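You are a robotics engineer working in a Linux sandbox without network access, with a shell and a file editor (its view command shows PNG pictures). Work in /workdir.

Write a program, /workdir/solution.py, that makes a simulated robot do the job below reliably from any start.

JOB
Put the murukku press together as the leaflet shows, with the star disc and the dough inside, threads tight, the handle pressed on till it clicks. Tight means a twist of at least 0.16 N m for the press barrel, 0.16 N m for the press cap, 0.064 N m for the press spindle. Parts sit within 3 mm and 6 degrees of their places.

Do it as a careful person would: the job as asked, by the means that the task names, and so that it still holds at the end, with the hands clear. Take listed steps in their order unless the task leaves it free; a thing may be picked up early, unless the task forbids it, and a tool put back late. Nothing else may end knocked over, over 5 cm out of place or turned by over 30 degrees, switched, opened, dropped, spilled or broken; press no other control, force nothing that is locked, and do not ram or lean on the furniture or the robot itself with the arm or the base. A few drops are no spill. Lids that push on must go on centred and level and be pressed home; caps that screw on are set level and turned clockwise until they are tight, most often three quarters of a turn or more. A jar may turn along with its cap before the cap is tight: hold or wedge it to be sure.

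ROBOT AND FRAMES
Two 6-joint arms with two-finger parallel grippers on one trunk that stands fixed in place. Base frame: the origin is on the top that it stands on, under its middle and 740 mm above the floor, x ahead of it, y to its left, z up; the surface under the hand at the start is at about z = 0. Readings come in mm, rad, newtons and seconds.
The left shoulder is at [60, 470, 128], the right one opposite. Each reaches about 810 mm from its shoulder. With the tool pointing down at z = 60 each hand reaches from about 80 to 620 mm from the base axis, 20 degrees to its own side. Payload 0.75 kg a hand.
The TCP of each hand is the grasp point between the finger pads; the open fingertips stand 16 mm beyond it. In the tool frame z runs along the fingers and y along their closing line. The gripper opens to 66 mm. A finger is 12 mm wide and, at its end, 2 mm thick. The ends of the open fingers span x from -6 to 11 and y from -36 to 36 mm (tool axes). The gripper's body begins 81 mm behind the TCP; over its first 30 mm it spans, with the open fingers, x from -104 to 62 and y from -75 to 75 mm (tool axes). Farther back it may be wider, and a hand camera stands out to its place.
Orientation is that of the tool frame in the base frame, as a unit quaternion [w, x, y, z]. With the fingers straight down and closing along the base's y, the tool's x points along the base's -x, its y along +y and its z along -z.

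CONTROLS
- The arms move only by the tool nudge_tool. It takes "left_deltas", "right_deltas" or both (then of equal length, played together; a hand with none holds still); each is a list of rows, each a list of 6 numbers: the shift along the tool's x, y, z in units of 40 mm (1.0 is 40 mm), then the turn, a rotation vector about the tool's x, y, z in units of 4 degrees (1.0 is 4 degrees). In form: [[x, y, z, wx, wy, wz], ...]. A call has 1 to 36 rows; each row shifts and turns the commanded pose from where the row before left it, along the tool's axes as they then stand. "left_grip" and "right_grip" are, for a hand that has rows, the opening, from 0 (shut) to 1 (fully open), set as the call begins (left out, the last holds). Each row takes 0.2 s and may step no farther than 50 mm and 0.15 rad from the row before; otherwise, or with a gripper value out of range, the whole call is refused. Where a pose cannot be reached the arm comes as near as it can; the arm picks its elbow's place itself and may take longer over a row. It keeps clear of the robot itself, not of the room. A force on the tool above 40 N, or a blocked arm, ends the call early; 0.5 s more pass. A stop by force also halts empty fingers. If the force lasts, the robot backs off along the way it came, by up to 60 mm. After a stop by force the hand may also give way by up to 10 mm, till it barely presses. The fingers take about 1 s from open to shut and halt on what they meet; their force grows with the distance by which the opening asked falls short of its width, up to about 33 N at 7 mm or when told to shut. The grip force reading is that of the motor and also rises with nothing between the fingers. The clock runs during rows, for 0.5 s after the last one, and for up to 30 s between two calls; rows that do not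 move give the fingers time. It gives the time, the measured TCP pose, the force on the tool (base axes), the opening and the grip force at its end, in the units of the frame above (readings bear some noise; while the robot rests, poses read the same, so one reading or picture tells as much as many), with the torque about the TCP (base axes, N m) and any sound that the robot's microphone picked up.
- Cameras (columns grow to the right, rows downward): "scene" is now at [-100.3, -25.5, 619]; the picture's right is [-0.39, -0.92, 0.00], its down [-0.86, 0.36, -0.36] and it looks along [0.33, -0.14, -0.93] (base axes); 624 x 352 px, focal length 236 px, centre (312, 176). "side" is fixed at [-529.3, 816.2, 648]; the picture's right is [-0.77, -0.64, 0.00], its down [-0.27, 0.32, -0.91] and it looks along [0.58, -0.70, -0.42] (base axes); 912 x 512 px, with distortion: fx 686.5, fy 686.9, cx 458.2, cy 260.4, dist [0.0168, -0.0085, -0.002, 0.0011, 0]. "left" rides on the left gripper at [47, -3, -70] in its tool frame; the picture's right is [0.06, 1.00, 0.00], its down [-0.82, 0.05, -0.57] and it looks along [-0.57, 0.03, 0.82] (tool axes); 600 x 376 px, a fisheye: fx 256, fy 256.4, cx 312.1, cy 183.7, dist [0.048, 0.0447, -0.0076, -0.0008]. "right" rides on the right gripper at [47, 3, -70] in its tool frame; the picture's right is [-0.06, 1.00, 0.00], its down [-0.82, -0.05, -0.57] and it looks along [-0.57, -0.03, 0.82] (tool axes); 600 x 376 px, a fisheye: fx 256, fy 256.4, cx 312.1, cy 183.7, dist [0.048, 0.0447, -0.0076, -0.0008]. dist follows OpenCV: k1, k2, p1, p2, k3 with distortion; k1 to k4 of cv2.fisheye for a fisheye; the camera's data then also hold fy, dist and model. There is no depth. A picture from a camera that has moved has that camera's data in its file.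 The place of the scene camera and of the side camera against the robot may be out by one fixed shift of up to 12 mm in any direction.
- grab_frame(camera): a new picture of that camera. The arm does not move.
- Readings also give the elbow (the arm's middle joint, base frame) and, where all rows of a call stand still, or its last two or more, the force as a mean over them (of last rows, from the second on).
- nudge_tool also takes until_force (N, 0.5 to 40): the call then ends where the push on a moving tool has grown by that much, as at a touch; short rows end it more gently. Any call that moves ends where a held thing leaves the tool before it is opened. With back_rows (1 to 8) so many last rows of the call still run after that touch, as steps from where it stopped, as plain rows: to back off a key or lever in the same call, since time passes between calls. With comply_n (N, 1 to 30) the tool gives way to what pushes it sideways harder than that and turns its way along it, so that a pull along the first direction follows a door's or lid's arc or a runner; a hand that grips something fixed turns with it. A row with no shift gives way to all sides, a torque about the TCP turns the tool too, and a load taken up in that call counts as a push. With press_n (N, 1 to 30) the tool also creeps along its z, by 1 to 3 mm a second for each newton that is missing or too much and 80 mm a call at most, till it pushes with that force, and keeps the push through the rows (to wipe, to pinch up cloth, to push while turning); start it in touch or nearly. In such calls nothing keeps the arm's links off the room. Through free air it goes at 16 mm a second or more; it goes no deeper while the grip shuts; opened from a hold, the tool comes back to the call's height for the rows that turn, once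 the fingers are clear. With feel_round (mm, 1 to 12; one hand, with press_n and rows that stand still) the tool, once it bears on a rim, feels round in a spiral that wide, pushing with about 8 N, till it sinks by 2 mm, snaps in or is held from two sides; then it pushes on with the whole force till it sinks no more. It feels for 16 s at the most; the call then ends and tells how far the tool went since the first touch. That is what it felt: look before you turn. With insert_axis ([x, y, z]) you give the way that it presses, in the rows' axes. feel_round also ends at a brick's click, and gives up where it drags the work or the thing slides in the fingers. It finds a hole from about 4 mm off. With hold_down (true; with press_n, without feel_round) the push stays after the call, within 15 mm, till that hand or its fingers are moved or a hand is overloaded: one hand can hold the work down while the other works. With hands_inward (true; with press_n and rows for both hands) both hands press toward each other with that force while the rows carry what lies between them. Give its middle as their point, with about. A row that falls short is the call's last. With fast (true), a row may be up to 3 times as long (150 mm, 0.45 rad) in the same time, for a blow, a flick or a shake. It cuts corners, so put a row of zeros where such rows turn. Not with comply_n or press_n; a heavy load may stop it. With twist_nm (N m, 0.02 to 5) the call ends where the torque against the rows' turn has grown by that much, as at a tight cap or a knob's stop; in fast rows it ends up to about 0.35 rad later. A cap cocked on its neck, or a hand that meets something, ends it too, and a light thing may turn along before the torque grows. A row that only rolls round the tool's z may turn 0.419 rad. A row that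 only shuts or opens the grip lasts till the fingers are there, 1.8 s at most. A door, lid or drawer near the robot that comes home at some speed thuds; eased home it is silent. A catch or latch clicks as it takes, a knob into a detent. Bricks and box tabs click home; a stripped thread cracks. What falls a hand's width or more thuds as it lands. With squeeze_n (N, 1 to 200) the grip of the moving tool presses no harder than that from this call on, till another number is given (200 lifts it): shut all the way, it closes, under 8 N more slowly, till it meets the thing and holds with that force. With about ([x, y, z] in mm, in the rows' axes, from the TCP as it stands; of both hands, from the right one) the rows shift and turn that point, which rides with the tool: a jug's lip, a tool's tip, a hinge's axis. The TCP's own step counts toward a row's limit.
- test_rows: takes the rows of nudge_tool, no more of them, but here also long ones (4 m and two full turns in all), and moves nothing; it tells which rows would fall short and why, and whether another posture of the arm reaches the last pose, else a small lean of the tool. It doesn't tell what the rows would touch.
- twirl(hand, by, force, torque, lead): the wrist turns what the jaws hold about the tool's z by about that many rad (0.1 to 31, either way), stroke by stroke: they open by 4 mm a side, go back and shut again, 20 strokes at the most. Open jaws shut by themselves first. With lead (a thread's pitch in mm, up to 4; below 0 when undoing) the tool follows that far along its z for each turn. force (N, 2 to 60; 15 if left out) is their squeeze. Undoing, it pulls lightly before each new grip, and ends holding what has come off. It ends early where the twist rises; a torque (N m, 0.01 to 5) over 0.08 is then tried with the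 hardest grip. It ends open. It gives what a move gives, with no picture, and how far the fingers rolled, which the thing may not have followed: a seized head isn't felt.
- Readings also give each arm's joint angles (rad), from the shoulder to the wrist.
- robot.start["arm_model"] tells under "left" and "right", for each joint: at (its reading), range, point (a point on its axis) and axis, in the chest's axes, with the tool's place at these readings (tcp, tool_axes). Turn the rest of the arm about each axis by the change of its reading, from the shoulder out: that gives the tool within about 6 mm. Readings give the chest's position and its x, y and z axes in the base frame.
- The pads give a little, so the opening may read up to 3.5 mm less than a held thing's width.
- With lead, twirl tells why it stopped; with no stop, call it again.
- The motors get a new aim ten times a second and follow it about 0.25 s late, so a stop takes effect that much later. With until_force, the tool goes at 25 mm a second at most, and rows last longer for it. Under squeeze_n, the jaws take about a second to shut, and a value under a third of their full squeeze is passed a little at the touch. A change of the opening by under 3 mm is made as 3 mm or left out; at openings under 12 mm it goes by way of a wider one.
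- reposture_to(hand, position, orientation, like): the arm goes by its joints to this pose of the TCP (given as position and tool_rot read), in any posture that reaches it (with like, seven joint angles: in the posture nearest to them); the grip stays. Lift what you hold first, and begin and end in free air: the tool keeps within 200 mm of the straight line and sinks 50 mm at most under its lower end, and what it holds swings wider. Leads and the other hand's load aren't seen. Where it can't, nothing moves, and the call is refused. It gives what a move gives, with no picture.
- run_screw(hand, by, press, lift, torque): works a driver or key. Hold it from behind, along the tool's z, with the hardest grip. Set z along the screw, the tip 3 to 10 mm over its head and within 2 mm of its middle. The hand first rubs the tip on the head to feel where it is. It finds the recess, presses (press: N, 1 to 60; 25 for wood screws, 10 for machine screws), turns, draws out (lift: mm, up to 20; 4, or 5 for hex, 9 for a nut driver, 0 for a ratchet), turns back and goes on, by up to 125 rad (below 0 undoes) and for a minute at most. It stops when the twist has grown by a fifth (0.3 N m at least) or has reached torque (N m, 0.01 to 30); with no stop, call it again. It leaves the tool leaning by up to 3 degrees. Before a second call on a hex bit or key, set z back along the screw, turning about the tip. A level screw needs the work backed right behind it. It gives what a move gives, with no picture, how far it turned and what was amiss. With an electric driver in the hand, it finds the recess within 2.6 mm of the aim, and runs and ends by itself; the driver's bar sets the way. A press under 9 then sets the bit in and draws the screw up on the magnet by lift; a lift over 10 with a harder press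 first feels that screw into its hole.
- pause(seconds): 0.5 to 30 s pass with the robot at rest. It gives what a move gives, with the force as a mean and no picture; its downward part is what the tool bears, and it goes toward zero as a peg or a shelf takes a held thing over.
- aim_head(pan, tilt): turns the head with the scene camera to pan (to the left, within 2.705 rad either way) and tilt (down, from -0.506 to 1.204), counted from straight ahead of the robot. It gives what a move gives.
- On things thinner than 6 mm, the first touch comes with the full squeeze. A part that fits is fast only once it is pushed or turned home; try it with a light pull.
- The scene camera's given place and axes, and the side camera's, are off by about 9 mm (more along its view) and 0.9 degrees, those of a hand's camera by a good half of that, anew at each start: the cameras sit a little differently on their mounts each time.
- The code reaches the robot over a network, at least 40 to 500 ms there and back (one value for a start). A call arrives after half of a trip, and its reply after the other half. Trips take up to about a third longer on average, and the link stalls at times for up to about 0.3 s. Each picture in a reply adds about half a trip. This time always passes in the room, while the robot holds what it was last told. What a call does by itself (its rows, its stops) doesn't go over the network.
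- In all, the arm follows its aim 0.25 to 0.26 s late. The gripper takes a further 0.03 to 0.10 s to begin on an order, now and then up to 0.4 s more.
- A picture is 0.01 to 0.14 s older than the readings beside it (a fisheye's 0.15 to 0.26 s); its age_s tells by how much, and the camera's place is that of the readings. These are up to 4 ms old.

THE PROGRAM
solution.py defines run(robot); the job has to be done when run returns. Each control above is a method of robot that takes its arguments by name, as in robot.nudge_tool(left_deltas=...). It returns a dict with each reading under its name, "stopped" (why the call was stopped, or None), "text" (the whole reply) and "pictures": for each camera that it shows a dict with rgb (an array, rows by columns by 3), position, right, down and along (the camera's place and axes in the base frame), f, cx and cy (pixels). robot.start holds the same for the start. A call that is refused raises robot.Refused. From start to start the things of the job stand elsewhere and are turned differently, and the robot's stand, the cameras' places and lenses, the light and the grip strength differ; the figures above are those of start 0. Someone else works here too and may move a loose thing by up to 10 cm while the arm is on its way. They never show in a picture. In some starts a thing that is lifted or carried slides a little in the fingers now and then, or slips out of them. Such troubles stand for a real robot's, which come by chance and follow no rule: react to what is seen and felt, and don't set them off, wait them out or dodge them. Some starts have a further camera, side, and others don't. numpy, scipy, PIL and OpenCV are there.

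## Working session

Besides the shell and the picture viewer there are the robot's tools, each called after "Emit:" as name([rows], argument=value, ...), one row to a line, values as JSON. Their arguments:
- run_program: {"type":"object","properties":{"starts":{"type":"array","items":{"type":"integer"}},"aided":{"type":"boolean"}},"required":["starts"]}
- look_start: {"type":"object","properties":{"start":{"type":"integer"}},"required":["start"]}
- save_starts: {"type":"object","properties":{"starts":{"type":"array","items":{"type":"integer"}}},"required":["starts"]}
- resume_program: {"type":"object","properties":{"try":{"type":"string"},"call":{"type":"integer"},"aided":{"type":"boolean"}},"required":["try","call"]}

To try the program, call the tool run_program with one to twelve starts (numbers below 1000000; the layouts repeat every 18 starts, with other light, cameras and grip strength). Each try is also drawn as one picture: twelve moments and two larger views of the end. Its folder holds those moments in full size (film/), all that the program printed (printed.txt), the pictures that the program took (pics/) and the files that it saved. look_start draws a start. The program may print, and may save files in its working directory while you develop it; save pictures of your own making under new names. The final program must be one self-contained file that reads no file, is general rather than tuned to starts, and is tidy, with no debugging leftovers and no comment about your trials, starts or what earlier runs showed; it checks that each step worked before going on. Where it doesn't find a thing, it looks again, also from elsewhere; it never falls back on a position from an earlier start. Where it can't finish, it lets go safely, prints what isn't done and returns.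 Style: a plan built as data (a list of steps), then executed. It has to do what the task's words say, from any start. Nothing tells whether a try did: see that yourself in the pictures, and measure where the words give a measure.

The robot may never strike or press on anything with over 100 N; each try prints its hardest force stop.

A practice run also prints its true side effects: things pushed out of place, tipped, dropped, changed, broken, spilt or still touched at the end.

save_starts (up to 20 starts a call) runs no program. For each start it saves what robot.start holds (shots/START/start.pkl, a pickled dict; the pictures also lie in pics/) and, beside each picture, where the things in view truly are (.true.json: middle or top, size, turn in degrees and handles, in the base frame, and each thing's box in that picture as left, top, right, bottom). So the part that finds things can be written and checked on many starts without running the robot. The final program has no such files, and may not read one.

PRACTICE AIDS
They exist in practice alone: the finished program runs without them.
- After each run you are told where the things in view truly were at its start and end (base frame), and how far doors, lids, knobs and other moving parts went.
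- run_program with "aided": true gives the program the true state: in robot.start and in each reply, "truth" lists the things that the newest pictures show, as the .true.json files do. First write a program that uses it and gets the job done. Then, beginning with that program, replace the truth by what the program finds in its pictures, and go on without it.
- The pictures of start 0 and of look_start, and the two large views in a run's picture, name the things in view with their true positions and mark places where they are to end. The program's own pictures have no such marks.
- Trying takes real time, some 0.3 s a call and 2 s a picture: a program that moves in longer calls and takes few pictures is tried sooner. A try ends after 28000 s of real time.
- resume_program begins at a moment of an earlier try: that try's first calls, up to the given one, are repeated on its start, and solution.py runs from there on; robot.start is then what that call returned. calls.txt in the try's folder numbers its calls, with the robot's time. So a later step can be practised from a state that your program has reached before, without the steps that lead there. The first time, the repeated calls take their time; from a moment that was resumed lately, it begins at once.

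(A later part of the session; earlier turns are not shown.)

```bash
cd /workdir && cat src/30_shapes.py src/40_belief.py
```

```text
# ---------------------------------------------------------------------------------------------
# The things: origin at the middle of the underside, z along the axis
# ---------------------------------------------------------------------------------------------

def rim(radius, z, hole=False, frame=Pose()):
    """A circular edge. Outlines give points and tangents that have the material on their left."""
    def outline(eye, spacing):
        points = circle(radius, z, int(np.clip(2 * np.pi * radius / spacing, 10, 80)))
        tangents = unit(np.cross(EZ, points)) * np.sign(frame.local(eye)[2] - z) * (-1 if hole else 1)
        return frame @ points, tangents @ frame.R.T
    return outline


def wall(radius, low, high, frame=Pose(), flare=0.0):
    """The two side lines of a cylinder as the eye sees them; flare widens it toward its high end."""
    def outline(eye, spacing):
        eye = frame.local(eye)
        away, abreast = np.hypot(*eye[:2]), radius + flare * (eye[2] - low) / (high - low)
        if away < 1.25 * abs(abreast):
            return np.zeros((0, 3)), np.zeros((0, 3))
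        seen = (high - low) * away / norm(eye - (low + high) / 2 * EZ)
        count = int(np.clip(seen / spacing, 1, 25))
        shares = (np.arange(count)[:, None] + 0.5) / count
        points, tangents = [], []
        for side in (1, -1):
            out = heading(np.arctan2(eye[1], eye[0]) + side * np.arccos(abreast / away))
            along = flare * out + (high - low) * EZ
            points.append(radius * out + low * EZ + shares * along)
            tangents.append(np.tile(side * unit(along), (count, 1)))
        return frame @ np.vstack(points), np.vstack(tangents) @ frame.R.T
    return outline


def line(a, b):
    a, b = np.array(a, float), np.array(b, float)

    def outline(eye, spacing):
        count = int(np.clip(norm(b - a) / spacing / 1.3, 2, 25))
        return a + np.outer((np.arange(count) + 0.5) / count, b - a), np.tile(unit(b - a), (count, 1))
    return outline


def chain(*corners):
    return [line(a, b) for a, b in zip(corners, corners[1:])]


def half_turned(corners):
    return [(-x, -y, z) for x, y, z in corners]


class Shape:
    """Solids hide and obstruct, outlines are fitted to edges, patches are matched by colour.

    Patches off the solids tell what lies round the thing where it rests, which is in the pose
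    given by rest, turned about the vertical. It looks the same again after a turn by period.
    """

    def __init__(self, height, solids, outlines=(), patches=(), period=None, rest=Pose()):
        self.height, self.solids, self.outlines, self.period, self.rest = height, solids, outlines, period, rest
        self.middle = height / 2 * EZ
        self.patches = [(material, np.vstack(points)) for material, *points in patches]
        self.own = [patch for patch in self.patches if self.distance(patch[1]).mean() < 1.5]

    def cuts(self, a, b, skin=0.3):
        return np.any([solid.cuts(a, b, skin) for solid in self.solids], axis=0)

    def distance(self, points):
        return np.min([solid.distance(points) for solid in self.solids], axis=0)

    def surface(self):
        return np.vstack([solid.surface() for solid in self.solids])

    def bounds(self):
        return self.surface.min(0) - 4, self.surface.max(0) + 4

    def swing(self, pose):
        """Steps, in its own axes, that shift it along the table's axes and turn it about them at its middle."""
        return twists(self.middle, pose.R.T)

    def gap(self, points, far=40):
        """Least distance of the points from the shape, up to far."""
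        near = points[((points > self.bounds[0] - far) & (points < self.bounds[1] + far)).all(1)]
        return self.distance(near).min(initial=far) if len(near) else far


class Squashed(Shape):
    """A soft thing's shape, narrowed along its y."""

    def __init__(self, shape, ratio):
        self.scale = np.array([1, ratio, 1])
        super().__init__(shape.height, shape.solids, [functools.partial(self._outline, o) for o in shape.outlines],
                         [(material, points * self.scale) for material, points in shape.own])

    def _outline(self, outline, eye, spacing):
        points, tangents = outline(eye / self.scale, spacing)
        return points * self.scale, unit(tangents * self.scale)

    def cuts(self, a, b, skin=0.3):
        return super().cuts(a / self.scale, b / self.scale, skin)


def board(length, extras=()):
    x, y = length / 2, 40
    corners = [(x, y), (-x, y), (-x, -y), (x, -y), (x, y)]
    along = np.linspace(8 - x, x - 8, 9)
    return Shape(
        10, [Box((-x, -y, 0), (x, y, 10)), *extras],
        [edge for z in (0, 10) for edge in chain(*[c + (z,) for c in corners])],
        [("wood", lattice(along, [-33, 33], [10])),
         ("wood", lattice([6 - x, x - 6], [-30, -22, 22, 30], [10])),
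         ("table", lattice(along, [-50, 50], [3])),
         ("table", lattice([-x - 10, x + 10], [-25, 0, 25], [3]))], period=np.pi)


WING_TOP = [(33, -4, 15), (54, -4, 24), (62, -4, 20), (62, 4, 20), (54, 4, 24), (33, 4, 15)]
WING_SLOPE = Pose((54, 0, 24), rot(-23.2 * DEG * EY))
BAR = [Pose((0, 0, 23.4), rot(turn * DEG * EY)) for turn in (90, -90)]
SOCKET = Pose((-75, 0, 12))
PEG = Tube(0, 3.5, 10, 22, Pose((40, 0, 0)))
LEAFLET_FACE = Pose((0, 0, 0), rot(31 * DEG * EY))

SHAPES = {
    "ring": Shape(
        15,
        [Tube(25.4, 30, 0, 12), Tube(28, 30, 12, 15), Tube(17.5, 30, 0, 4)]
        + [solid for turn in (Pose(), upright((0, 0, 0), np.pi)) for solid in (
            Box((30, -4, 0), (62, 4, 14), turn), Box((-25, -4, -10), (0, 4, 0), turn @ WING_SLOPE),
            Box((48, -4, 0), (62, 4, 20), turn))],
        [rim(30, 15), rim(30, 0), rim(17.5, 4, hole=True), wall(30, 1, 14),
         *chain(*WING_TOP), *chain(*half_turned(WING_TOP))],
        [("brass", circle(21, 4.4, 12), circle(28.8, 15.4), circle(30.4, 8)),
         ("brass", [(s * x, 0, z) for s in (1, -1) for x, z in ((38, 18), (45, 21), (52, 24), (57, 23))]),
         ("table|brass", circle(9, 2, 8)),
         ("table", lattice([-48, 48], [-16, 16], [8]), lattice([-16, 0, 16], [-39, 39], [6]))], period=np.pi),
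    "disc": Shape(
        3, [Tube(0, 24.5, 0, 3)], [rim(24.5, 3), rim(24.5, 0)],
        [("yellow", circle(14, 3, 10), circle(20.5, 3)), ("table|wood|grey|dark", circle(30, 1))]),
    "barrel": Shape(
        105, [Tube(23.2, 25, 0, 91), Tube(23.2, 24.3, 91, 105)],
        [rim(23.2, 105.2, hole=True), rim(24.3, 105.3), wall(25.1, 10, 88), rim(25, 0)],
        [("dark", circle(8, 105, 8), circle(17, 105, 14)), ("lit", circle(24, 105.4, 24)),
         ("cool", circle(24, 105.4)), ("lit", circle(33, 105))]),
    "dough": Shape(
        70, [Tube(0, 18.7, 4, 66), Tube(0, 14.9, 0, 70)],
        [rim(18.7, 66), rim(14.9, 70.3), rim(18.7, 4), wall(18.8, 5, 64)],
        [("dough", circle(6, 70.4, 6), circle(12, 70.4, 12)), ("dough|wood", circle(19.1, 45), circle(19.1, 20)),
         ("bright", circle(9, 72, 10)), ("cool", circle(27, 66), circle(30, 6))]),
    "piston": Shape(
        31, [Tube(0, 21, 0, 18), Tube(0, 7, 18, 31)], [rim(21, 18), rim(21, 0), wall(21, 1, 17), rim(7, 31)],
        [("red", circle(11, 18.4, 8), circle(17, 18.4, 14)), ("cool", circle(27, 15))]),
    "cap": Shape(
        26, [Tube(25.5, 28.5, 0, 15), Tube(4.5, 28.5, 12, 15), Tube(4.5, 10, 15, 23), Tube(7, 10, 23, 26)],
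        [rim(28.5, 15), rim(28.8, 0), wall(28.8, 1, 14), rim(10, 26), rim(7, 26, hole=True)],
        [("brass", circle(24, 15.4)), ("brass", circle(14, 15.4, 12)), ("table|dark", circle(36, 12))]),
    "spindle": Shape(
        101, [Tube(0, 3.3, 0, 72.4), Tube(0, 10.8, 72.4, 87.2), Tube(0, 4, 87.2, 97), Tube(0, 2.7, 97, 101)],
        [rim(10.8, 87.2), rim(10.8, 72.4), wall(11, 73, 86), wall(3.3, 3, 70), wall(4.1, 88, 96), rim(2.7, 101),
         rim(3.1, -0.1)],
        [("grey", circle(6.5, 87.6, 8), circle(9, 87.6, 12)), ("table|wood|brass", circle(15.5, 84))]),
    "handle": Shape(
        32, [Tube(0, 8.8, 0, 16)] + [solid for half in BAR for solid in (
            Tube(0, 7.4, 0, 50, half), Tube(0, 8.4, 0, 6, half), Tube(0, 8.5, 42, 50, half), Tube(0, 6, 50, 55, half))],
        [rim(8.9, 0), wall(8.9, 1, 11)] + [outline for half in BAR for outline in (
            wall(8.9, 0, 20, half, -1.6), wall(7.3, 20, 50, half, 1.6), wall(8.9, 50, 55, half, -2.9),
            rim(6, 55, frame=half))],
        [("brown", lattice(np.linspace(-36, 36, 7), [-3, 3], [32.4])),
         ("brown", lattice([-50, -46, 46, 50], [-2, 2], [32.4])),
         ("table|wood|grey", lattice([-44, -28, 28, 44], [-15, 15], [24])),
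         ("table|wood|grey", lattice([-63, 63], [-3, 3], [24]))], period=np.pi),
    "saucer": Shape(12, [Tube(0, 44, 0, 5), Tube(44, 54, 7, 8.5), Tube(54, 61.1, 10.5, 12)], [rim(61.1, 12)],
                    [("grey", circle(44, 9), circle(55, 12.4)), ("table", circle(69, 10))]),
    "disc holder": board(250, [Tube(0, 12, 10, 26, Pose((x, 0, 0))) for x in (-83, 0, 83)]
                         + [Tube(0, 24.5, 26, 28.5, Pose((x, 0, 0))) for x in (-83, 83)]),
    "spindle holder": board(220, [Tube(4.5, 14, -2, 26, SOCKET), PEG]),
    "leaflet": Shape(
        0, [Box((0, -210, 0), (5, 210, 310), LEAFLET_FACE), Box((0, -210, 0), (190, 210, 4))], [],
        [("white", LEAFLET_FACE @ lattice([-1], np.linspace(-196, 196, 11), [14])),
         ("table", lattice([-14], np.linspace(-196, 196, 11), [0])),
         ("white", LEAFLET_FACE @ lattice([-1], [-196, 196], [14, 40, 70, 100])),
         ("table|dark", LEAFLET_FACE @ lattice([-1], [-228, 228], [10, 30, 55, 80]))], period=2 * np.pi),
}


class Toppled(Shape):
    """A part in a pose that it may land in. Its patches are what shows of it, and round it, from above."""

    def __init__(self, shape, turn, material, marks=()):
        turn = rot(np.array(turn) * DEG)
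        low, high = (shape.surface @ turn.T).min(0), (shape.surface @ turn.T).max(0)
        rest = Pose(-np.r_[(low + high)[:2] / 2, low[2]], turn)
        xs, ys = (np.arange(-int(size / 2) - 10, size / 2 + 10) for size in (high - low)[:2])
        points = lattice(xs, ys, [0])
        for step in 2.0 ** np.arange(6, -1, -1):
            probes = points + step * EZ
            points[shape.cuts(rest.local(probes), rest.local(probes + 200 * EZ), 0), 2] += step
        covered = (points[:, 2] > 0).astype(np.uint8).reshape(len(xs), len(ys))
        depth, away = (cv2.distanceTransform(mask, cv2.DIST_L2, 3).ravel() for mask in (covered, 1 - covered))
        points[:, 2] = np.where(depth > 0, points[:, 2] + 1.2, (high - low)[2] / 2)
        random = np.random.default_rng(0)
        patches = [(kind, rest.local(random.permutation(points[chosen & (side * points[:, 0] > 0)])[:24]))
                   for kind, chosen in ((material, depth > 2), ("~" + material, (away > 6) & (away < 9)))
                   for side in (1, -1)]
        super().__init__(shape.height, shape.solids, [*shape.outlines, *marks], patches, 2 * np.pi, rest)


WING_BOTTOM = [(31, 4, 0), (62, 4, 0), (62, -4, 0), (31, -4, 0)]
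BARREL_MARKS = [rim(25.1, 7.5), rim(24.5, 97)]
CAP_MARKS = [rim(25.5, -0.2, hole=True), rim(4.5, 11.7, hole=True)]
LANDINGS = {
    "ring": [((0, 180, 0), "brass", [rim(17.5, -0.2, hole=True), *chain(*WING_BOTTOM), *chain(*half_turned(WING_BOTTOM))])],
    "disc": [((0, 70, 0), "brass")],
    "barrel": [((0, 90, 0), "steel", BARREL_MARKS)],
    "dough": [((0, 90, 0), "dough")],
    "piston": [((0, turn, 0), "red") for turn in (90, 137)],
    "cap": [((0, turn, 0), "brass", CAP_MARKS) for turn in (90, 150, 180)],
    "spindle": [((0, 85, 0), "steel")],
    "handle": [((90, 0, 0), "brown|brass")],
}


@functools.lru_cache(maxsize=None)
def toppled(name):
    return [Toppled(SHAPES[name], *landing) for landing in LANDINGS.get(name, ())]


# Corners of one finger at opening 0 (tool axes): tip, tip's far corner, far edge, outer edge.
TIP, FAR_TIP, FAR_EDGE, OUTER_EDGE = np.array(
    [(8.71, 0.42, 16.32), (-1.03, -0.13, 14.94), (-23.29, 6.1, -45.35), (16.5, 20.21, -25.38)])


def both_fingers(points, width):
    return [(points + width / 2 * EY) * (1, side, 1) for side in (1, -1)]


def open_fingers(width):
    """The fingers as the camera on the same hand sees them."""
    corners = TIP + 0.7 * (OUTER_EDGE - TIP), TIP, FAR_TIP, FAR_TIP + 0.75 * (FAR_EDGE - FAR_TIP)
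    one, other = both_fingers(np.array(corners), width)
    inside = np.vstack([np.linspace(TIP + (-4, 1, -6), FAR_EDGE + (4, 2, 12), 10),
                        np.linspace(TIP + (0, 1, -10), OUTER_EDGE + (-2, -5, 10), 8)])
    beside = np.vstack([np.linspace(FAR_TIP + (-3, -3, 0), FAR_EDGE + (0, -6, 15), 10),
                        np.linspace(TIP + (0, 3, 3), OUTER_EDGE + (-1, -2, 14), 8)])
    return Shape(0, [Box((0, 0, -90), (1, 1, -89))], chain(*one) + chain(*other[::-1]),
                 [("dark", *both_fingers(inside, width)), ("lit", *both_fingers(beside, width))])


def finger_outlines(width):
    corners = np.array([TIP, OUTER_EDGE + (1, -3, 3), (22, 50, -22), (22, 55, -60), (-30, 60, -66),
                        (-30, 7, -66), FAR_EDGE, FAR_TIP, TIP])
    return both_fingers(np.vstack([np.linspace(a, b, 10) for a, b in zip(corners, corners[1:])]), width)


@functools.lru_cache(maxsize=None)
def hand_shape(width):
    """The gripper in the tool's axes, with the camera block on its -x side."""
    def finger(x0, x1, y0, y1, z0, z1):
        return [Box((x0, width / 2 + y0, z0), (x1, width / 2 + y1, z1)),
                Box((x0, -width / 2 - y1, z0), (x1, -width / 2 - y0, z1))]
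    return Shape(0, finger(-5, 11, 0, 6, 2, 16) + finger(-10, 14, 0, 13, -12, 2) + finger(-16, 17, 0, 21, -27, -12)
                 + finger(-24, 20, 4, 32, -50, -27) + finger(-27, 20, 6, 42, -81, -50)
                 + [Box((-35, -75, -112), (25, 75, -81)), Box((-110, -22, -145), (-20, 22, -95)),
                    Box((25, -16, -100), (62, 16, -64)), Box((-32, -34, -235), (32, 34, -112))])


MAST = Shape(0, [Tube(0, 50, 0, 44), Tube(0, 38, 44, 105),
                 Box((-19, -19, -10), (19, 19, 520), Pose((-15, 0, 105), rot(-18.2 * DEG * EY)))])
# ---------------------------------------------------------------------------------------------
# Estimation
# ---------------------------------------------------------------------------------------------

def spread(across, height=None, tilt=0.0, yaw=None):
    """Standard deviations of a pose, from mm and degrees."""
    height, yaw = across if height is None else height, tilt if yaw is None else yaw
    return np.array([across, across, height, tilt * DEG, tilt * DEG, yaw * DEG])


class Belief:
    """Mean and covariance of all that is estimated. It also serves as the frame of the table."""

    pose = Pose()

    def __init__(self):
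        self.x, self.P = np.zeros(0), np.zeros((0, 0))

    def add(self, sigma):
        self.x = np.r_[self.x, np.zeros(len(sigma))]
        self.P = block_diag(self.P, np.diag(np.square(sigma)))
        return slice(len(self.x) - len(sigma), len(self.x))

    def jacobian(self):
        return np.zeros((6, len(self.x)))

    def update(self, evidence, prior=None):
        """Kalman step from a prior; each item is (Jacobian, information, gradient) at the present mean."""
        x, P = prior or (self.x, self.P)
        information, pull = np.zeros_like(P), np.zeros_like(x)
        for J, N, gradient in evidence:
            information += J.T @ N @ J
            pull += J.T @ (N @ J @ (self.x - x) - gradient)
        P = np.linalg.solve(np.eye(len(x)) + P @ information, P)
        self.x, self.P = x + P @ pull, (P + P.T) / 2


class Frame:
    """An estimated pose: a small correction of a base pose, in the axes of a parent frame."""

    def __init__(self, belief, base=None, sigma=np.zeros(6), parent=None):
        self.belief, self.block = belief, belief.add(sigma)
        self.base, self.parent = base, parent or belief

    @property
    def own(self):
        return self.base.moved(self.belief.x[self.block])

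    @property
    def pose(self):
        return self.parent.pose @ self.own

    def jacobian(self):
        J, parent = self.parent.jacobian(), self.parent.pose
        J[:, self.block] += twists(parent @ self.own.p, parent.R)
        return J

    def relative(self, other):
        """Jacobian of this frame's motion against another, in this frame's axes."""
        pose = self.pose
        return np.linalg.solve(twists(pose.p, pose.R), self.jacobian() - other.jacobian())

    def fade(self, keep, sigma):
        belief = self.belief
        belief.x[self.block] *= keep
        belief.P[self.block] *= keep
        belief.P[:, self.block] *= keep
        belief.P[self.block, self.block] += np.diag(np.square(sigma))

    def put(self, base, sigma, parent=None):
        self.base, self.parent = base, parent or self.belief
        self.fade(0, sigma)

    def loosen(self, sigma, about=(0, 0, 0)):
        """Add doubt in this frame's axes; the turns are about its point given by about."""
        self.doubt(twists(np.array(about, float)) * sigma)

    def doubt(self, steps):
        """Add independent doubts, one for each column of steps in this frame's axes."""
        G = np.kron(np.eye(2), self.own.R) @ steps
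        self.belief.P[self.block, self.block] += G @ G.T

    def attach(self, parent):
        """Hang this frame on another one without changing what is known of it."""
        belief, pose = self.belief, self.pose
        F = np.eye(len(belief.x))
        F[self.block] = np.linalg.solve(twists(pose.p, parent.pose.R), self.jacobian() - parent.jacobian())
        belief.P = F @ belief.P @ F.T
        belief.x[self.block] = 0
        self.base, self.parent = parent.pose.inv() @ pose, parent

    def observe(self, other, pose, steps):
        """Take in that this frame has the given pose in the other, but for doubts given as for doubt."""
        error = (other.pose @ pose).step_to(self.pose).reshape(2, 3) @ self.pose.R
        N = np.linalg.inv(steps @ steps.T)
        self.belief.update([(self.relative(other), N, N @ error.ravel())])


class Thing(Frame):
    def __init__(self, belief, name, shape):
        super().__init__(belief)
        self.name, self.shape = name, shape
        self.as_found = True    # what lies round it still looks as its shape tells
        self.enclosed = False   # shut away in the press
        self.missed = False     # the last picture of its place did not show it
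        self.fallen = False     # it may lie anyhow

    @property
    def top(self):
        return self.pose @ (self.shape.height * EZ)

    @property
    def middle(self):
        return self.pose @ self.shape.middle

    def unsettle(self, across, turn=0):
        """Add the doubt that it may have been pushed along the table."""
        self.fade(1, spread(across, 0, 0, turn * bool(self.shape.period)))


class Sight:
    """What one picture should show of one thing. Points are in the thing's axes."""

    def __init__(self, thing, picture, camera, blockers, shape=None, pose=None):
        self.thing, self.picture, self.camera = thing, picture, camera
        shape, pose = shape or thing.shape, pose or thing.pose
        self.view = camera.pose.inv() @ pose
        eye = self.view.inv().p
        self.pixel = norm(eye - shape.middle) / picture.focal[0]
        outlines = [outline(eye, 3 * self.pixel) for outline in shape.outlines] + [(np.zeros((0, 3)),) * 2]
        X, T = (np.vstack(part) for part in zip(*outlines))
        patches = shape.patches if thing.as_found else shape.own
        points = np.vstack([X] + [p for _, p in patches])
        seen = picture.shows(picture.project(self.view @ points))
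        if seen.any():
            seen &= ~shape.cuts(points, eye[None])
            # What lies round a toppled thing tells nothing where another thing shows behind it.
            around = np.concatenate([np.zeros(len(X), bool)] + [np.full(len(p), m.startswith("~")) for m, p in patches])
            for other, at in blockers:
                if other is not shape:
                    into = at.inv() @ pose
                    ends, start = into @ points, (into @ eye)[None]
                    seen &= ~other.cuts(ends, start, 5 if thing.fallen else 0.3)
                    if around.any():
                        seen &= ~(around & other.cuts(ends + 60 * unit(ends - start), start))
        seen_X, *seen_patches = np.split(seen, np.cumsum([len(X)] + [len(p) for _, p in patches])[:-1])
        self.patches = [(m, p[s]) for (m, p), s in zip(patches, seen_patches) if s.sum() >= 3]
        self.coverage = np.concatenate(seen_patches[:max(len(shape.own), 1)]).mean()
        outward = unit(np.cross(X - eye, T)) * self.pixel
        free = [~shape.cuts(2 * (X + d * outward) - eye, eye[None], 0) for d in (0.8, 3, -3)]
        seen_X &= free[0] | ~(free[1] | free[2])
        self.X, self.T = X[seen_X], T[seen_X]
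        self.fitting = 0.0

    @property
    def telling(self):
        return self.coverage > 0.25 and len(self.X) >= 10 and bool(self.patches)

    def _pixels(self, points, steps):
        turns = self.view.R @ Rotation.from_rotvec(steps[:, 3:]).as_matrix()
        return self.picture.project(points @ turns.transpose(0, 2, 1) + (self.view @ steps[:, :3])[:, None])

    def colour_match(self, steps):
        """From 0 to 1, for each of some steps away from the expected pose."""
        picture = self.picture
        shares = [picture.sample(picture.material(material), self._pixels(points, steps)).mean(1)
                  for material, points in self.patches] or [np.zeros(len(steps))]
        return np.exp(np.log(0.05 + 0.95 * np.array(shares)).mean(0))

    def edge_match(self, steps, blur=1):
        if len(self.X) < 8:
            return np.zeros(len(steps))
        some = slice(None, None, 1 + len(self.X) // 70)
        x, y = self.picture.across(self.view @ self.X[some], self.T[some] @ self.view.R.T)[2].T
        grain = self.picture.sample(self.picture.grain(blur), self._pixels(self.X[some], steps))
        return np.clip(grain[..., 0] * (x * x - y * y) + grain[..., 1] * 2 * x * y, -0.2, 1).mean(1)

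    def search(self, covariance):
        """The step within a covariance that matches best, by ever closer sampling, and its match."""
        random = np.random.default_rng(0)
        values, axes = np.linalg.eigh(covariance)
        root = (axes * np.sqrt(np.maximum(values, 0))).T
        probes = self.patches[0][1]
        width = norm(norm(self._pixels(probes, root) - self._pixels(probes, 0 * root)).mean(1))
        best, scale = np.zeros((1, 6)), 1.4
        while True:
            count = 900 if scale > 1 else 300
            draws = best[random.integers(len(best), size=count)] + scale * random.normal(size=(count, 6))
            draws = np.vstack([best, draws])
            blur = 1 if scale * width < 5 else 2 if scale * width < 12 else 4
            merit = (self.colour_match(draws @ root) + self.edge_match(draws @ root, blur)
                     - 0.006 * (draws ** 2).sum(1))
            best = draws[np.argsort(-merit)[:12]]
            if scale * width < 1.2:
                step = best[:1] @ root
                return step[0], (self.colour_match(step) + self.edge_match(step))[0]
            scale *= 0.55

    def _evidence(self, X, planes, weights, soft=np.inf):
        view = self.camera.pose.inv() @ self.thing.pose
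        points, normals = view @ X, planes @ view.R
        gain = self.picture.focal[0] / norm(points)
        miss = (planes * points).sum(1) * gain
        weights = weights / (1 + (miss / soft) ** 2) ** 2
        A = np.c_[normals * gain[:, None], np.cross(X, normals) * gain[:, None], np.ones(len(X))]
        N, gradient = A.T @ (A * weights[:, None]), A.T @ (miss * weights)
        # Flaws of the shape and the edges' bias limit what a single picture can tell.
        limit = np.eye(7) + N * np.r_[spread(0.15 * self.pixel + 0.05, tilt=0.3), 0.3] ** 2
        N, gradient = np.linalg.solve(limit, N), np.linalg.solve(limit, gradient)
        return (self.thing.relative(self.camera), N[:6, :6], gradient[:6]), miss

    def rough_evidence(self, step):
        """That the thing shows, within a few pixels, as it would after this step."""
        X = np.vstack([self.X, self.patches[0][1]])
        X = X[np.linspace(0, len(X) - 1, 12).astype(int)]
        rays = self.view @ (Pose().moved(step) @ X)
        planes = np.vstack([unit(np.cross(rays, axis)) for axis in (EX, EY)])
        return self._evidence(np.vstack([X, X]), planes, np.full(len(planes), 1 / 9))[0]

    def edge_evidence(self, reach):
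        self.view = self.camera.pose.inv() @ self.thing.pose
        planes, weights = self.picture.edges(self.view @ self.X, self.T @ self.view.R.T, reach)
        evidence, miss = self._evidence(self.X, planes, weights, soft=0.7 * reach)
        self.fitting = np.mean((abs(miss) < 1) * weights)
        return evidence
```

```bash
cd /workdir && cat src/50_world.py
```

```text
class Links:
    """The chain of one arm, with estimated errors of its joint readings and of its base."""

    JOINTS = [0, 1, 3, 4, 5, 6]

    def __init__(self, belief, model, chest):
        self.belief = belief
        self.block = belief.add(np.r_[np.array([1.5, 0.9, 0.9, 3, 2.2, 2.4]) * DEG, 6, 6, 6])
        self.zero, self.limits, points, axes = (np.array(model[key])[self.JOINTS]
                                                for key in ("at", "range", "point", "axis"))
        self.points, self.axes = points + chest, unit(axes)
        self.tool = Pose(model["tcp"] + chest, Rotation.from_matrix(np.transpose(model["tool_axes"])).as_matrix())
        self.read = self.zero

    @property
    def offsets(self):
        return self.belief.x[self.block][:6]

    @property
    def shift(self):
        return self.belief.x[self.block][6:]

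    def forward(self, angles):
        """The tool's pose, and a point on each joint's axis, and the axes, without any errors."""
        link, points, axes = Pose(), [], []
        for point, axis, angle in zip(self.points, self.axes, angles - self.zero):
            points.append(link @ point)
            axes.append(link.R @ axis)
            turn = rot(axis * angle)
            link = link @ Pose(point - turn @ point, turn)
        return link @ self.tool, np.array(points), np.array(axes)

    def rates(self, angles):
        tool, points, axes = self.forward(angles)
        return tool, np.vstack([np.cross(axes, tool.p - points).T, axes.T])

    def inverse(self, pose, angles):
        """Joint angles for a pose, near to the given ones; None if it is out of reach."""
        weights = np.repeat([1, 200], 3)
        for _ in range(40):
            tool, J = self.rates(angles)
            J, miss = J * weights[:, None], tool.step_to(pose) * weights
            if norm(miss) < 0.003:
                return angles
            step = np.linalg.solve(J.T @ J + np.eye(6), J.T @ miss)
            angles = angles + step / max(1, abs(step).max() / 0.5)
        return None

    @property
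    def pose(self):
        return self.forward(self.read + self.offsets)[0].shifted(self.shift)

    def jacobian(self):
        _, points, axes = self.forward(self.read + self.offsets)
        J = self.belief.jacobian()
        J[:, self.block] = np.c_[np.vstack([np.cross(points + self.shift, axes).T, axes.T]), np.eye(6, 3)]
        return J

    def body(self, angles):
        """Base, upper arm and forearm as solids in the base frame."""
        points = self.forward(angles)[1] + self.shift
        solids = [Tube(0, 105, 0, 25, Pose(points[0] * (1, 1, 0))), Tube(0, 70, 0, 150, Pose(points[0] * (1, 1, 0)))]
        for a, b, radius in ((points[1], points[2], 40), (points[2], points[4], 40),
                             (0.4 * points[2] + 0.6 * points[4], points[4], 54)):
            turn = Rotation.align_vectors([b - a], [EZ])[0].as_matrix()
            solids.append(Tube(0, radius, -20, norm(b - a) + 20, Pose(a, turn)))
        return Shape(0, solids)


class Hand(Frame):
    """The tool's true frame. Its own correction is the play that differs from pose to pose."""

    PLAY = spread(0.9, tilt=0.25)

    def __init__(self, belief, side, start):
        self.side = side
        self.links = Links(belief, start["arm_model"][side], np.array(start["chest position"]))
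        super().__init__(belief, Pose(), self.PLAY, self.links)
        self.held, self.held_width = None, 0.0
        self.take_readings(start)
        mount = self.links.forward(self.links.read)[0].inv() @ Picture(side, start["pictures"][side]).given
        self.camera = Frame(belief, mount, spread(5, tilt=0.6), self)
        self.fingers = Thing(belief, "fingers", None)
        self.fingers.put(Pose(), spread(0.15), self)
        self.camera_checked = False

    @property
    def lost_hold(self):
        return self.held is not None and self.width < self.held_width - 5

    def hold(self, thing):
        thing.attach(self)
        thing.loosen(spread(1, 0.5, 0.7, 2 * bool(thing.shape.period)), about=thing.own.inv().p)
        self.held, self.held_width, thing.as_found, thing.fallen = thing, self.width, False, False
        if thing.name == "dough":
            thing.base = thing.base @ upright((0, 0, 0), wrap(thing.own.inv().yaw, np.pi))
            thing.shape = Squashed(thing.shape, self.width / 37.8)

    def release(self):
        thing, self.held = self.held, None
        thing.shape = SHAPES[thing.name]
        return thing

    def take_readings(self, reply):
        links = self.links
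        w, x, y, z = reply[self.side + "_tool_rot"]
        read = Pose(reply[self.side + "_position"], Rotation.from_quat([x, y, z, w]).as_matrix())
        angles = np.array(reply[self.side + "_joint angles"])[links.JOINTS]
        # The position is given more finely than the joint angles.
        tool, J = links.rates(angles)
        weights = np.repeat([1 / 0.08, 1 / 0.0008], 3)
        J, miss = J * weights[:, None], tool.step_to(read) * weights
        angles = angles + np.linalg.solve(J.T @ J + np.eye(6) / 0.0004 ** 2, J.T @ miss)
        keep = np.exp(-max(norm(angles - links.read) - 0.003, 0) / 0.6)
        self.fade(keep, self.PLAY * np.sqrt(1 - keep ** 2))
        links.read, self.width = angles, reply[self.side + "_width"]


class World:
    """Where everything is, as far as the pictures tell."""

    MATCH, DISCOVERY, SURE, FITTING = 0.8, 1.15, 1.35, 0.35
    SUPPORTS = "saucer", "disc holder", "spindle holder"
    STANDS_ON = {"disc": ("disc holder", 26, 100), "handle": ("spindle holder", 12, 50), "dough": (None, 5, 480)}

    def __init__(self, start):
        self.belief = Belief()
        self.hands = {side: Hand(self.belief, side, start) for side in SIDE}
        self.scene = Frame(self.belief, Picture("scene", start["pictures"]["scene"]).given, spread(12, tilt=0.9))
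        self.things = {name: Thing(self.belief, name, shape) for name, shape in SHAPES.items()}
        self.table_colours = {}
        self.heard = ""

    def __getitem__(self, name):
        return self.things[name]

    def known(self):
        return [thing for thing in self.things.values() if thing.base]

    def camera(self, picture):
        return self.scene if picture.camera == "scene" else self.hands[picture.camera].camera

    def blockers(self, picture, but=()):
        blockers = [(thing.shape, thing.pose) for thing in self.known() if thing not in but] + [(MAST, Pose())]
        for hand in self.hands.values():
            blockers.append((hand.links.body(hand.links.read + hand.links.offsets), Pose()))
            if hand.side != picture.camera:
                blockers.append((hand_shape(round(hand.width)), hand.pose))
        return blockers

    def group(self, thing):
        """A thing and all that has been put into it."""
        return [thing] + [other for other in self.known() if other.parent is thing]

    def standing(self, but=()):
        but = [*but, *(hand.held for hand in self.hands.values())]
        return [(MAST, Pose())] + [(thing.shape, thing.pose) for thing in self.known() if thing not in but]

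    def ground(self, points):
        """Height of the table, or of the saucer or holder, under each of some points."""
        heights = np.zeros(len(points))
        for support in (self[name] for name in self.SUPPORTS if self[name].base):
            feet = support.pose.local(points) * (1, 1, 0)
            for solid in support.shape.solids:
                if solid is not PEG:
                    under = solid.cuts(feet, feet + 50 * EZ, 0)
                    heights[under] = np.maximum(heights[under], solid.top)
        return heights

    def obstacles(self, hand, but=()):
        """What a hand has to keep clear of."""
        other = self.hands["left" if hand.side == "right" else "right"]
        load = [(other.held.shape, other.held.pose)] if other.held and other.held not in but else []
        return self.standing(but) + load + [
            (hand_shape(round(other.width)), other.pose),
            (other.links.body(other.links.read + other.links.offsets), Pose()),
            (Shape(0, hand.links.body(hand.links.read).solids[:2]), Pose())]

    def develop(self, camera, data):
        """Make a Picture; a hand's own fingers first tell how its camera sits, then are left out."""
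        picture = Picture(camera, data, self.table_colours.get(camera))
        self.table_colours[camera] = picture.table_colour
        hand = self.hands.get(camera)
        if hand:
            if not hand.camera_checked and hand.width > 64 and not hand.held:
                hand.fingers.shape = open_fingers(hand.width)
                hand.camera_checked = bool(self.fit(picture, [hand.fingers], []))
            for outline in finger_outlines(hand.width + 2 * bool(hand.held)):
                picture.blank(hand.camera.own.local(outline))
        return picture

    def update(self, picture, sought=()):
        """Take in a picture, and follow up what has slid or been moved. Gives the things that it confirms."""
        hand = self.hands.get(picture.camera)
        if hand and hand.held:
            held = hand.held
            sigma = spread(2.5, 5, 3, 5 * bool(held.shape.period))
            self.allow_for(held, picture, lambda: held.loosen(sigma, about=held.own.inv().p))
        things = [thing for thing in self.known() if thing.shape.outlines and not thing.enclosed]
        loose = [thing for thing in things if thing.parent is self.belief]
        for thing in loose:
            if hand is None or any(member in sought for member in self.group(thing)):
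                self.follow(thing, picture)
        seen = self.fit(picture, things, self.blockers(picture))
        for thing in loose:
            group = self.group(thing)
            thing.missed = not any(member in seen for member in group) and any(member.missed for member in group)
        return seen

    def matches(self, thing, picture):
        """How well a picture shows a thing and its contents, as far as it should show them."""
        camera, blockers = self.camera(picture), self.blockers(picture)
        sights = [Sight(member, picture, camera, blockers) for member in self.group(thing) if not member.enclosed]
        pairs = [(sight, sight.thing.relative(camera)) for sight in sights if sight.telling]
        return [sight.search(J @ self.belief.P @ J.T)[1] for sight, J in pairs]

    def allow_for(self, thing, picture, loosen):
        """Loosen a thing if it shows clearly better a little off its place. Gives the better match."""
        near, tight = self.matches(thing, picture), self.belief.P.copy()
        if not near:
            return None
        loosen()
        far = self.matches(thing, picture)
        if np.mean(far) < np.mean(near) + 0.1:
            self.belief.P = tight
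        return max(np.mean(near), np.mean(far))

    def follow(self, thing, picture):
        """Seek a thing round its place if it does not show well there."""
        match = self.allow_for(thing, picture, lambda: thing.unsettle(6, 8))
        if thing.missed if match is None else match < self.SURE:
            self.seek_again(thing, picture, least=(match or 0) + 0.2)

    def fit(self, picture, things, blockers):
        """Correct the belief by the outlines of some things. Gives those that fit."""
        belief, camera = self.belief, self.camera(picture)
        prior = belief.x.copy(), belief.P.copy()
        sights = [Sight(thing, picture, camera, blockers) for thing in things]
        found = []
        for first in sorted(sights, key=lambda sight: -sight.coverage * len(sight.X)):
            thing = first.thing
            sight = Sight(thing, picture, camera, blockers) if first.telling else first
            if sight.telling:
                J = thing.relative(camera)
                step, match = sight.search(J @ belief.P @ J.T)
                if match > self.MATCH:
                    belief.update([sight.rough_evidence(step)])
                    found.append(thing)
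                elif sight.coverage > 0.6:
                    thing.missed = True
        while True:
            sights = [Sight(thing, picture, camera, blockers) for thing in found]
            sights = [sight for sight in sights if len(sight.X) >= 10]
            for reach in (4, 3, 2, 2, 2):
                belief.update([sight.edge_evidence(reach) for sight in sights], prior)
            found = [sight.thing for sight in sights if sight.fitting > self.FITTING]
            if len(found) == len(sights):
                break
        for thing in found:
            thing.missed = False
        return found

    def likely_poses(self, thing, shape, picture, spots):
        """The few poses, resting on some of the spots, whose colours match the picture best."""
        eye, leaflet = self.camera(picture).pose, self["leaflet"]
        patches = shape.patches if thing.as_found else shape.own
        spots = spots[picture.over_table(picture.project(eye.local(spots)))]
        if leaflet.base:
            # What shows against the leaflet may be one of its drawings.
            behind = 2 * (spots + shape.rest @ shape.middle) - eye.p
            spots = spots[~leaflet.shape.cuts(leaflet.pose.local(behind), leaflet.pose.local(eye.p)[None])]
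        if isinstance(shape, Toppled):
            near = picture.project(eye.local(spots[:, None] + circle(18, (shape.rest @ shape.middle)[2], 12)))
            spots = spots[picture.sample(picture.material(patches[0][0]), near).max(1) > 0.5]
            yaws = np.arange(0, 360, 7.5) * DEG
        elif shape.period:
            yaws = np.arange(-90, 90, 7.5) * DEG
        else:
            yaws = [thing.pose.yaw if thing.base else 0.0]
        candidates = []
        for yaw in yaws:
            left, merit, turn = spots, np.zeros(len(spots)), upright((0, 0, 0), yaw) @ shape.rest
            for material, points in patches:
                pixels = picture.project(eye.local(left)[:, None] + (turn @ points[::1 + len(points) // 13]) @ eye.R)
                merit = merit + np.log(0.1 + picture.sample(picture.material(material), pixels).mean(1))
                keep = np.argsort(-merit)[:max(300, (merit > merit.max(initial=-9) - 0.9).sum())]
                left, merit = left[keep], merit[keep]
            candidates += [(m, turn.shifted(p)) for m, p in zip(merit[:150], left)]
        poses = []
        for _, pose in sorted(candidates, key=lambda candidate: -candidate[0]):
            if len(poses) < 6 and all(norm(pose.p - other.p) > 20 for other in poses):
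                poses.append(pose)
        return poses

    def discover(self, thing, picture, centre, reach, height=None, least=0):
        """Seek a thing round a centre, at a given height or on whatever is there. Tells if it was found."""
        camera, group, standing = self.camera(picture), self.group(thing), SHAPES[thing.name]
        blockers = self.blockers(picture, but=group)
        pitch = 6 if norm(standing.patches[0][1]).max() > 80 else 3
        spots = lattice(*[np.arange(c - reach, c + reach, pitch) for c in centre[:2]], [height or 0])
        spots = spots[norm(spots[:, :2] - centre[:2]) < reach]
        if height is None and thing.name not in self.SUPPORTS:
            spots[:, 2] = self.ground(spots)
        for other, at in () if height else blockers:
            spots = spots[other.distance(at.local(spots + 3 * EZ)) > -1]
        shapes = [standing] + (toppled(thing.name) if thing.fallen else [])
        if thing.name == "spindle":
            # It stands nowhere but in its socket, and is too thin to be found from afar.
            shapes = shapes[1:] if picture.camera in SIDE else []
        candidates = [(shape, pose) for shape in shapes for pose in self.likely_poses(thing, shape, picture, spots)]
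        if thing.name == "spindle":
            candidates.append((standing, self["spindle holder"].pose @ SOCKET))
        best = max(least, self.DISCOVERY if standing.outlines else 0.5), None, None, None
        for shape, pose in candidates:
            match, pose, play = self.try_out(thing, shape, pose, picture, blockers)
            if thing.fallen and match > best[0] - 0.25:
                match, pose, play = self.try_out(thing, shape, pose, picture, blockers)
            match -= 0.04 * (shape is not standing)
            if match > best[0]:
                best = match, shape, pose, play
        _, shape, pose, play = best
        if shape is None:
            return False
        if thing.base and shape.period == np.pi:
            pose = pose @ upright((0, 0, 0), np.pi * round((thing.pose.yaw - pose.yaw) / np.pi))
        thing.shape = shape
        thing.put(pose, np.zeros(6))
        thing.doubt(shape.swing(pose) * spread(40, *play, 10 * bool(shape.period)))
        thing.observe(camera, camera.pose.inv() @ pose, shape.swing(pose) * spread(3, 50, 30, 2))
        return True

    def try_out(self, thing, shape, pose, picture, blockers):
        """Match a thing near a pose. Gives the match, the best pose, and the doubt of its height and tilt."""
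        play = (3, 0.2) if thing.base and pose.p[2] > shape.rest.p[2] + 1 else (0.3, 0.2)
        if shape is SHAPES["spindle"]:
            play = (0.5, 2.5)
        elif thing.fallen:
            pose, leaning = self.settled(thing, shape, pose)
            play = (2.5, 5) if leaning else play
        contents = [(member.shape, pose @ member.own) for member in self.group(thing)[1:]]
        sight = Sight(thing, picture, self.camera(picture), blockers + contents, shape, pose)
        if sight.coverage < 0.3 or not sight.patches:
            return 0, pose, play
        root = shape.swing(pose) * spread(5, max(play[0], 1), play[1], 6 * bool(shape.period))
        step, match = sight.search(root @ root.T)
        found = pose @ Pose().moved(step)
        if play[1] < 1:
            found = Pose((*found.p[:2], pose.p[2]), rot((found.step_to(pose)[3:]) * (1, 1, 0)) @ found.R)
        return match - 0.4 * (1 - sight.coverage) * thing.fallen, found, play

    def settled(self, thing, shape, pose):
        """How a thing would come to rest from a pose, and whether it then leans on or touches another."""
        middle, points = pose @ shape.middle, pose @ shape.surface
        ground = self.ground(points)
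        if np.ptp(ground[points[:, 2] < points[:, 2].min() + 12]) > 0:
            levers = np.c_[(points - middle)[:, :2], np.ones(len(points))]
            x, y, rise = linprog(EZ, -levers, points[:, 2] - ground, bounds=[(-0.4, 0.4)] * 2 + [(None, None)]).x
            return Pose(middle + rise * EZ, rot((y, -x, 0))) @ pose.shifted(-middle), True
        others = self.standing(self.group(thing))
        return pose, min(other.gap(at.local(points + 4 * EZ)) for other, at in others) < 3.5

    def seek_again(self, thing, picture, reach=130, least=0):
        """Seek a thing round the place where it was last; a new place counts if its outlines fit there."""
        belief = self.belief
        state = thing.shape, thing.base, belief.x.copy(), belief.P.copy()
        if self.discover(thing, picture, thing.middle, reach, least=least):
            moved = thing.shape, thing.base, belief.x.copy(), belief.P.copy()
            shown = [member for member in self.group(thing) if not member.enclosed]
            if self.fit(picture, shown, self.blockers(picture)):
                state = moved
                for member in shown:
                    member.missed = False
        thing.shape, thing.base, belief.x, belief.P = state

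    def take_stock(self, picture):
        """Seek all things that have not been found yet."""
        for name in ("leaflet", "disc holder", "spindle holder", "ring", "cap", "piston", "barrel", "dough",
                     "saucer", "disc", "handle"):
            support, height, reach = self.STANDS_ON.get(name, (None, 0, 480))
            if self[name].base is None and (support is None or self[support].base):
                self.discover(self[name], picture, self[support].pose.p if support else (180, 0), reach, height)
        holder, handle, spindle = self["spindle holder"], self["handle"], self["spindle"]
        if spindle.base is None and handle.base:
            # The spindle is too thin to be found from afar; its socket lies opposite the handle.
            if holder.pose.local(handle.pose.p)[0] < 0:
                holder.base = holder.base @ upright((0, 0, 0), np.pi)
            spindle.put(SOCKET, spread(1.5, 0.5, 0.7, 0), holder)
```

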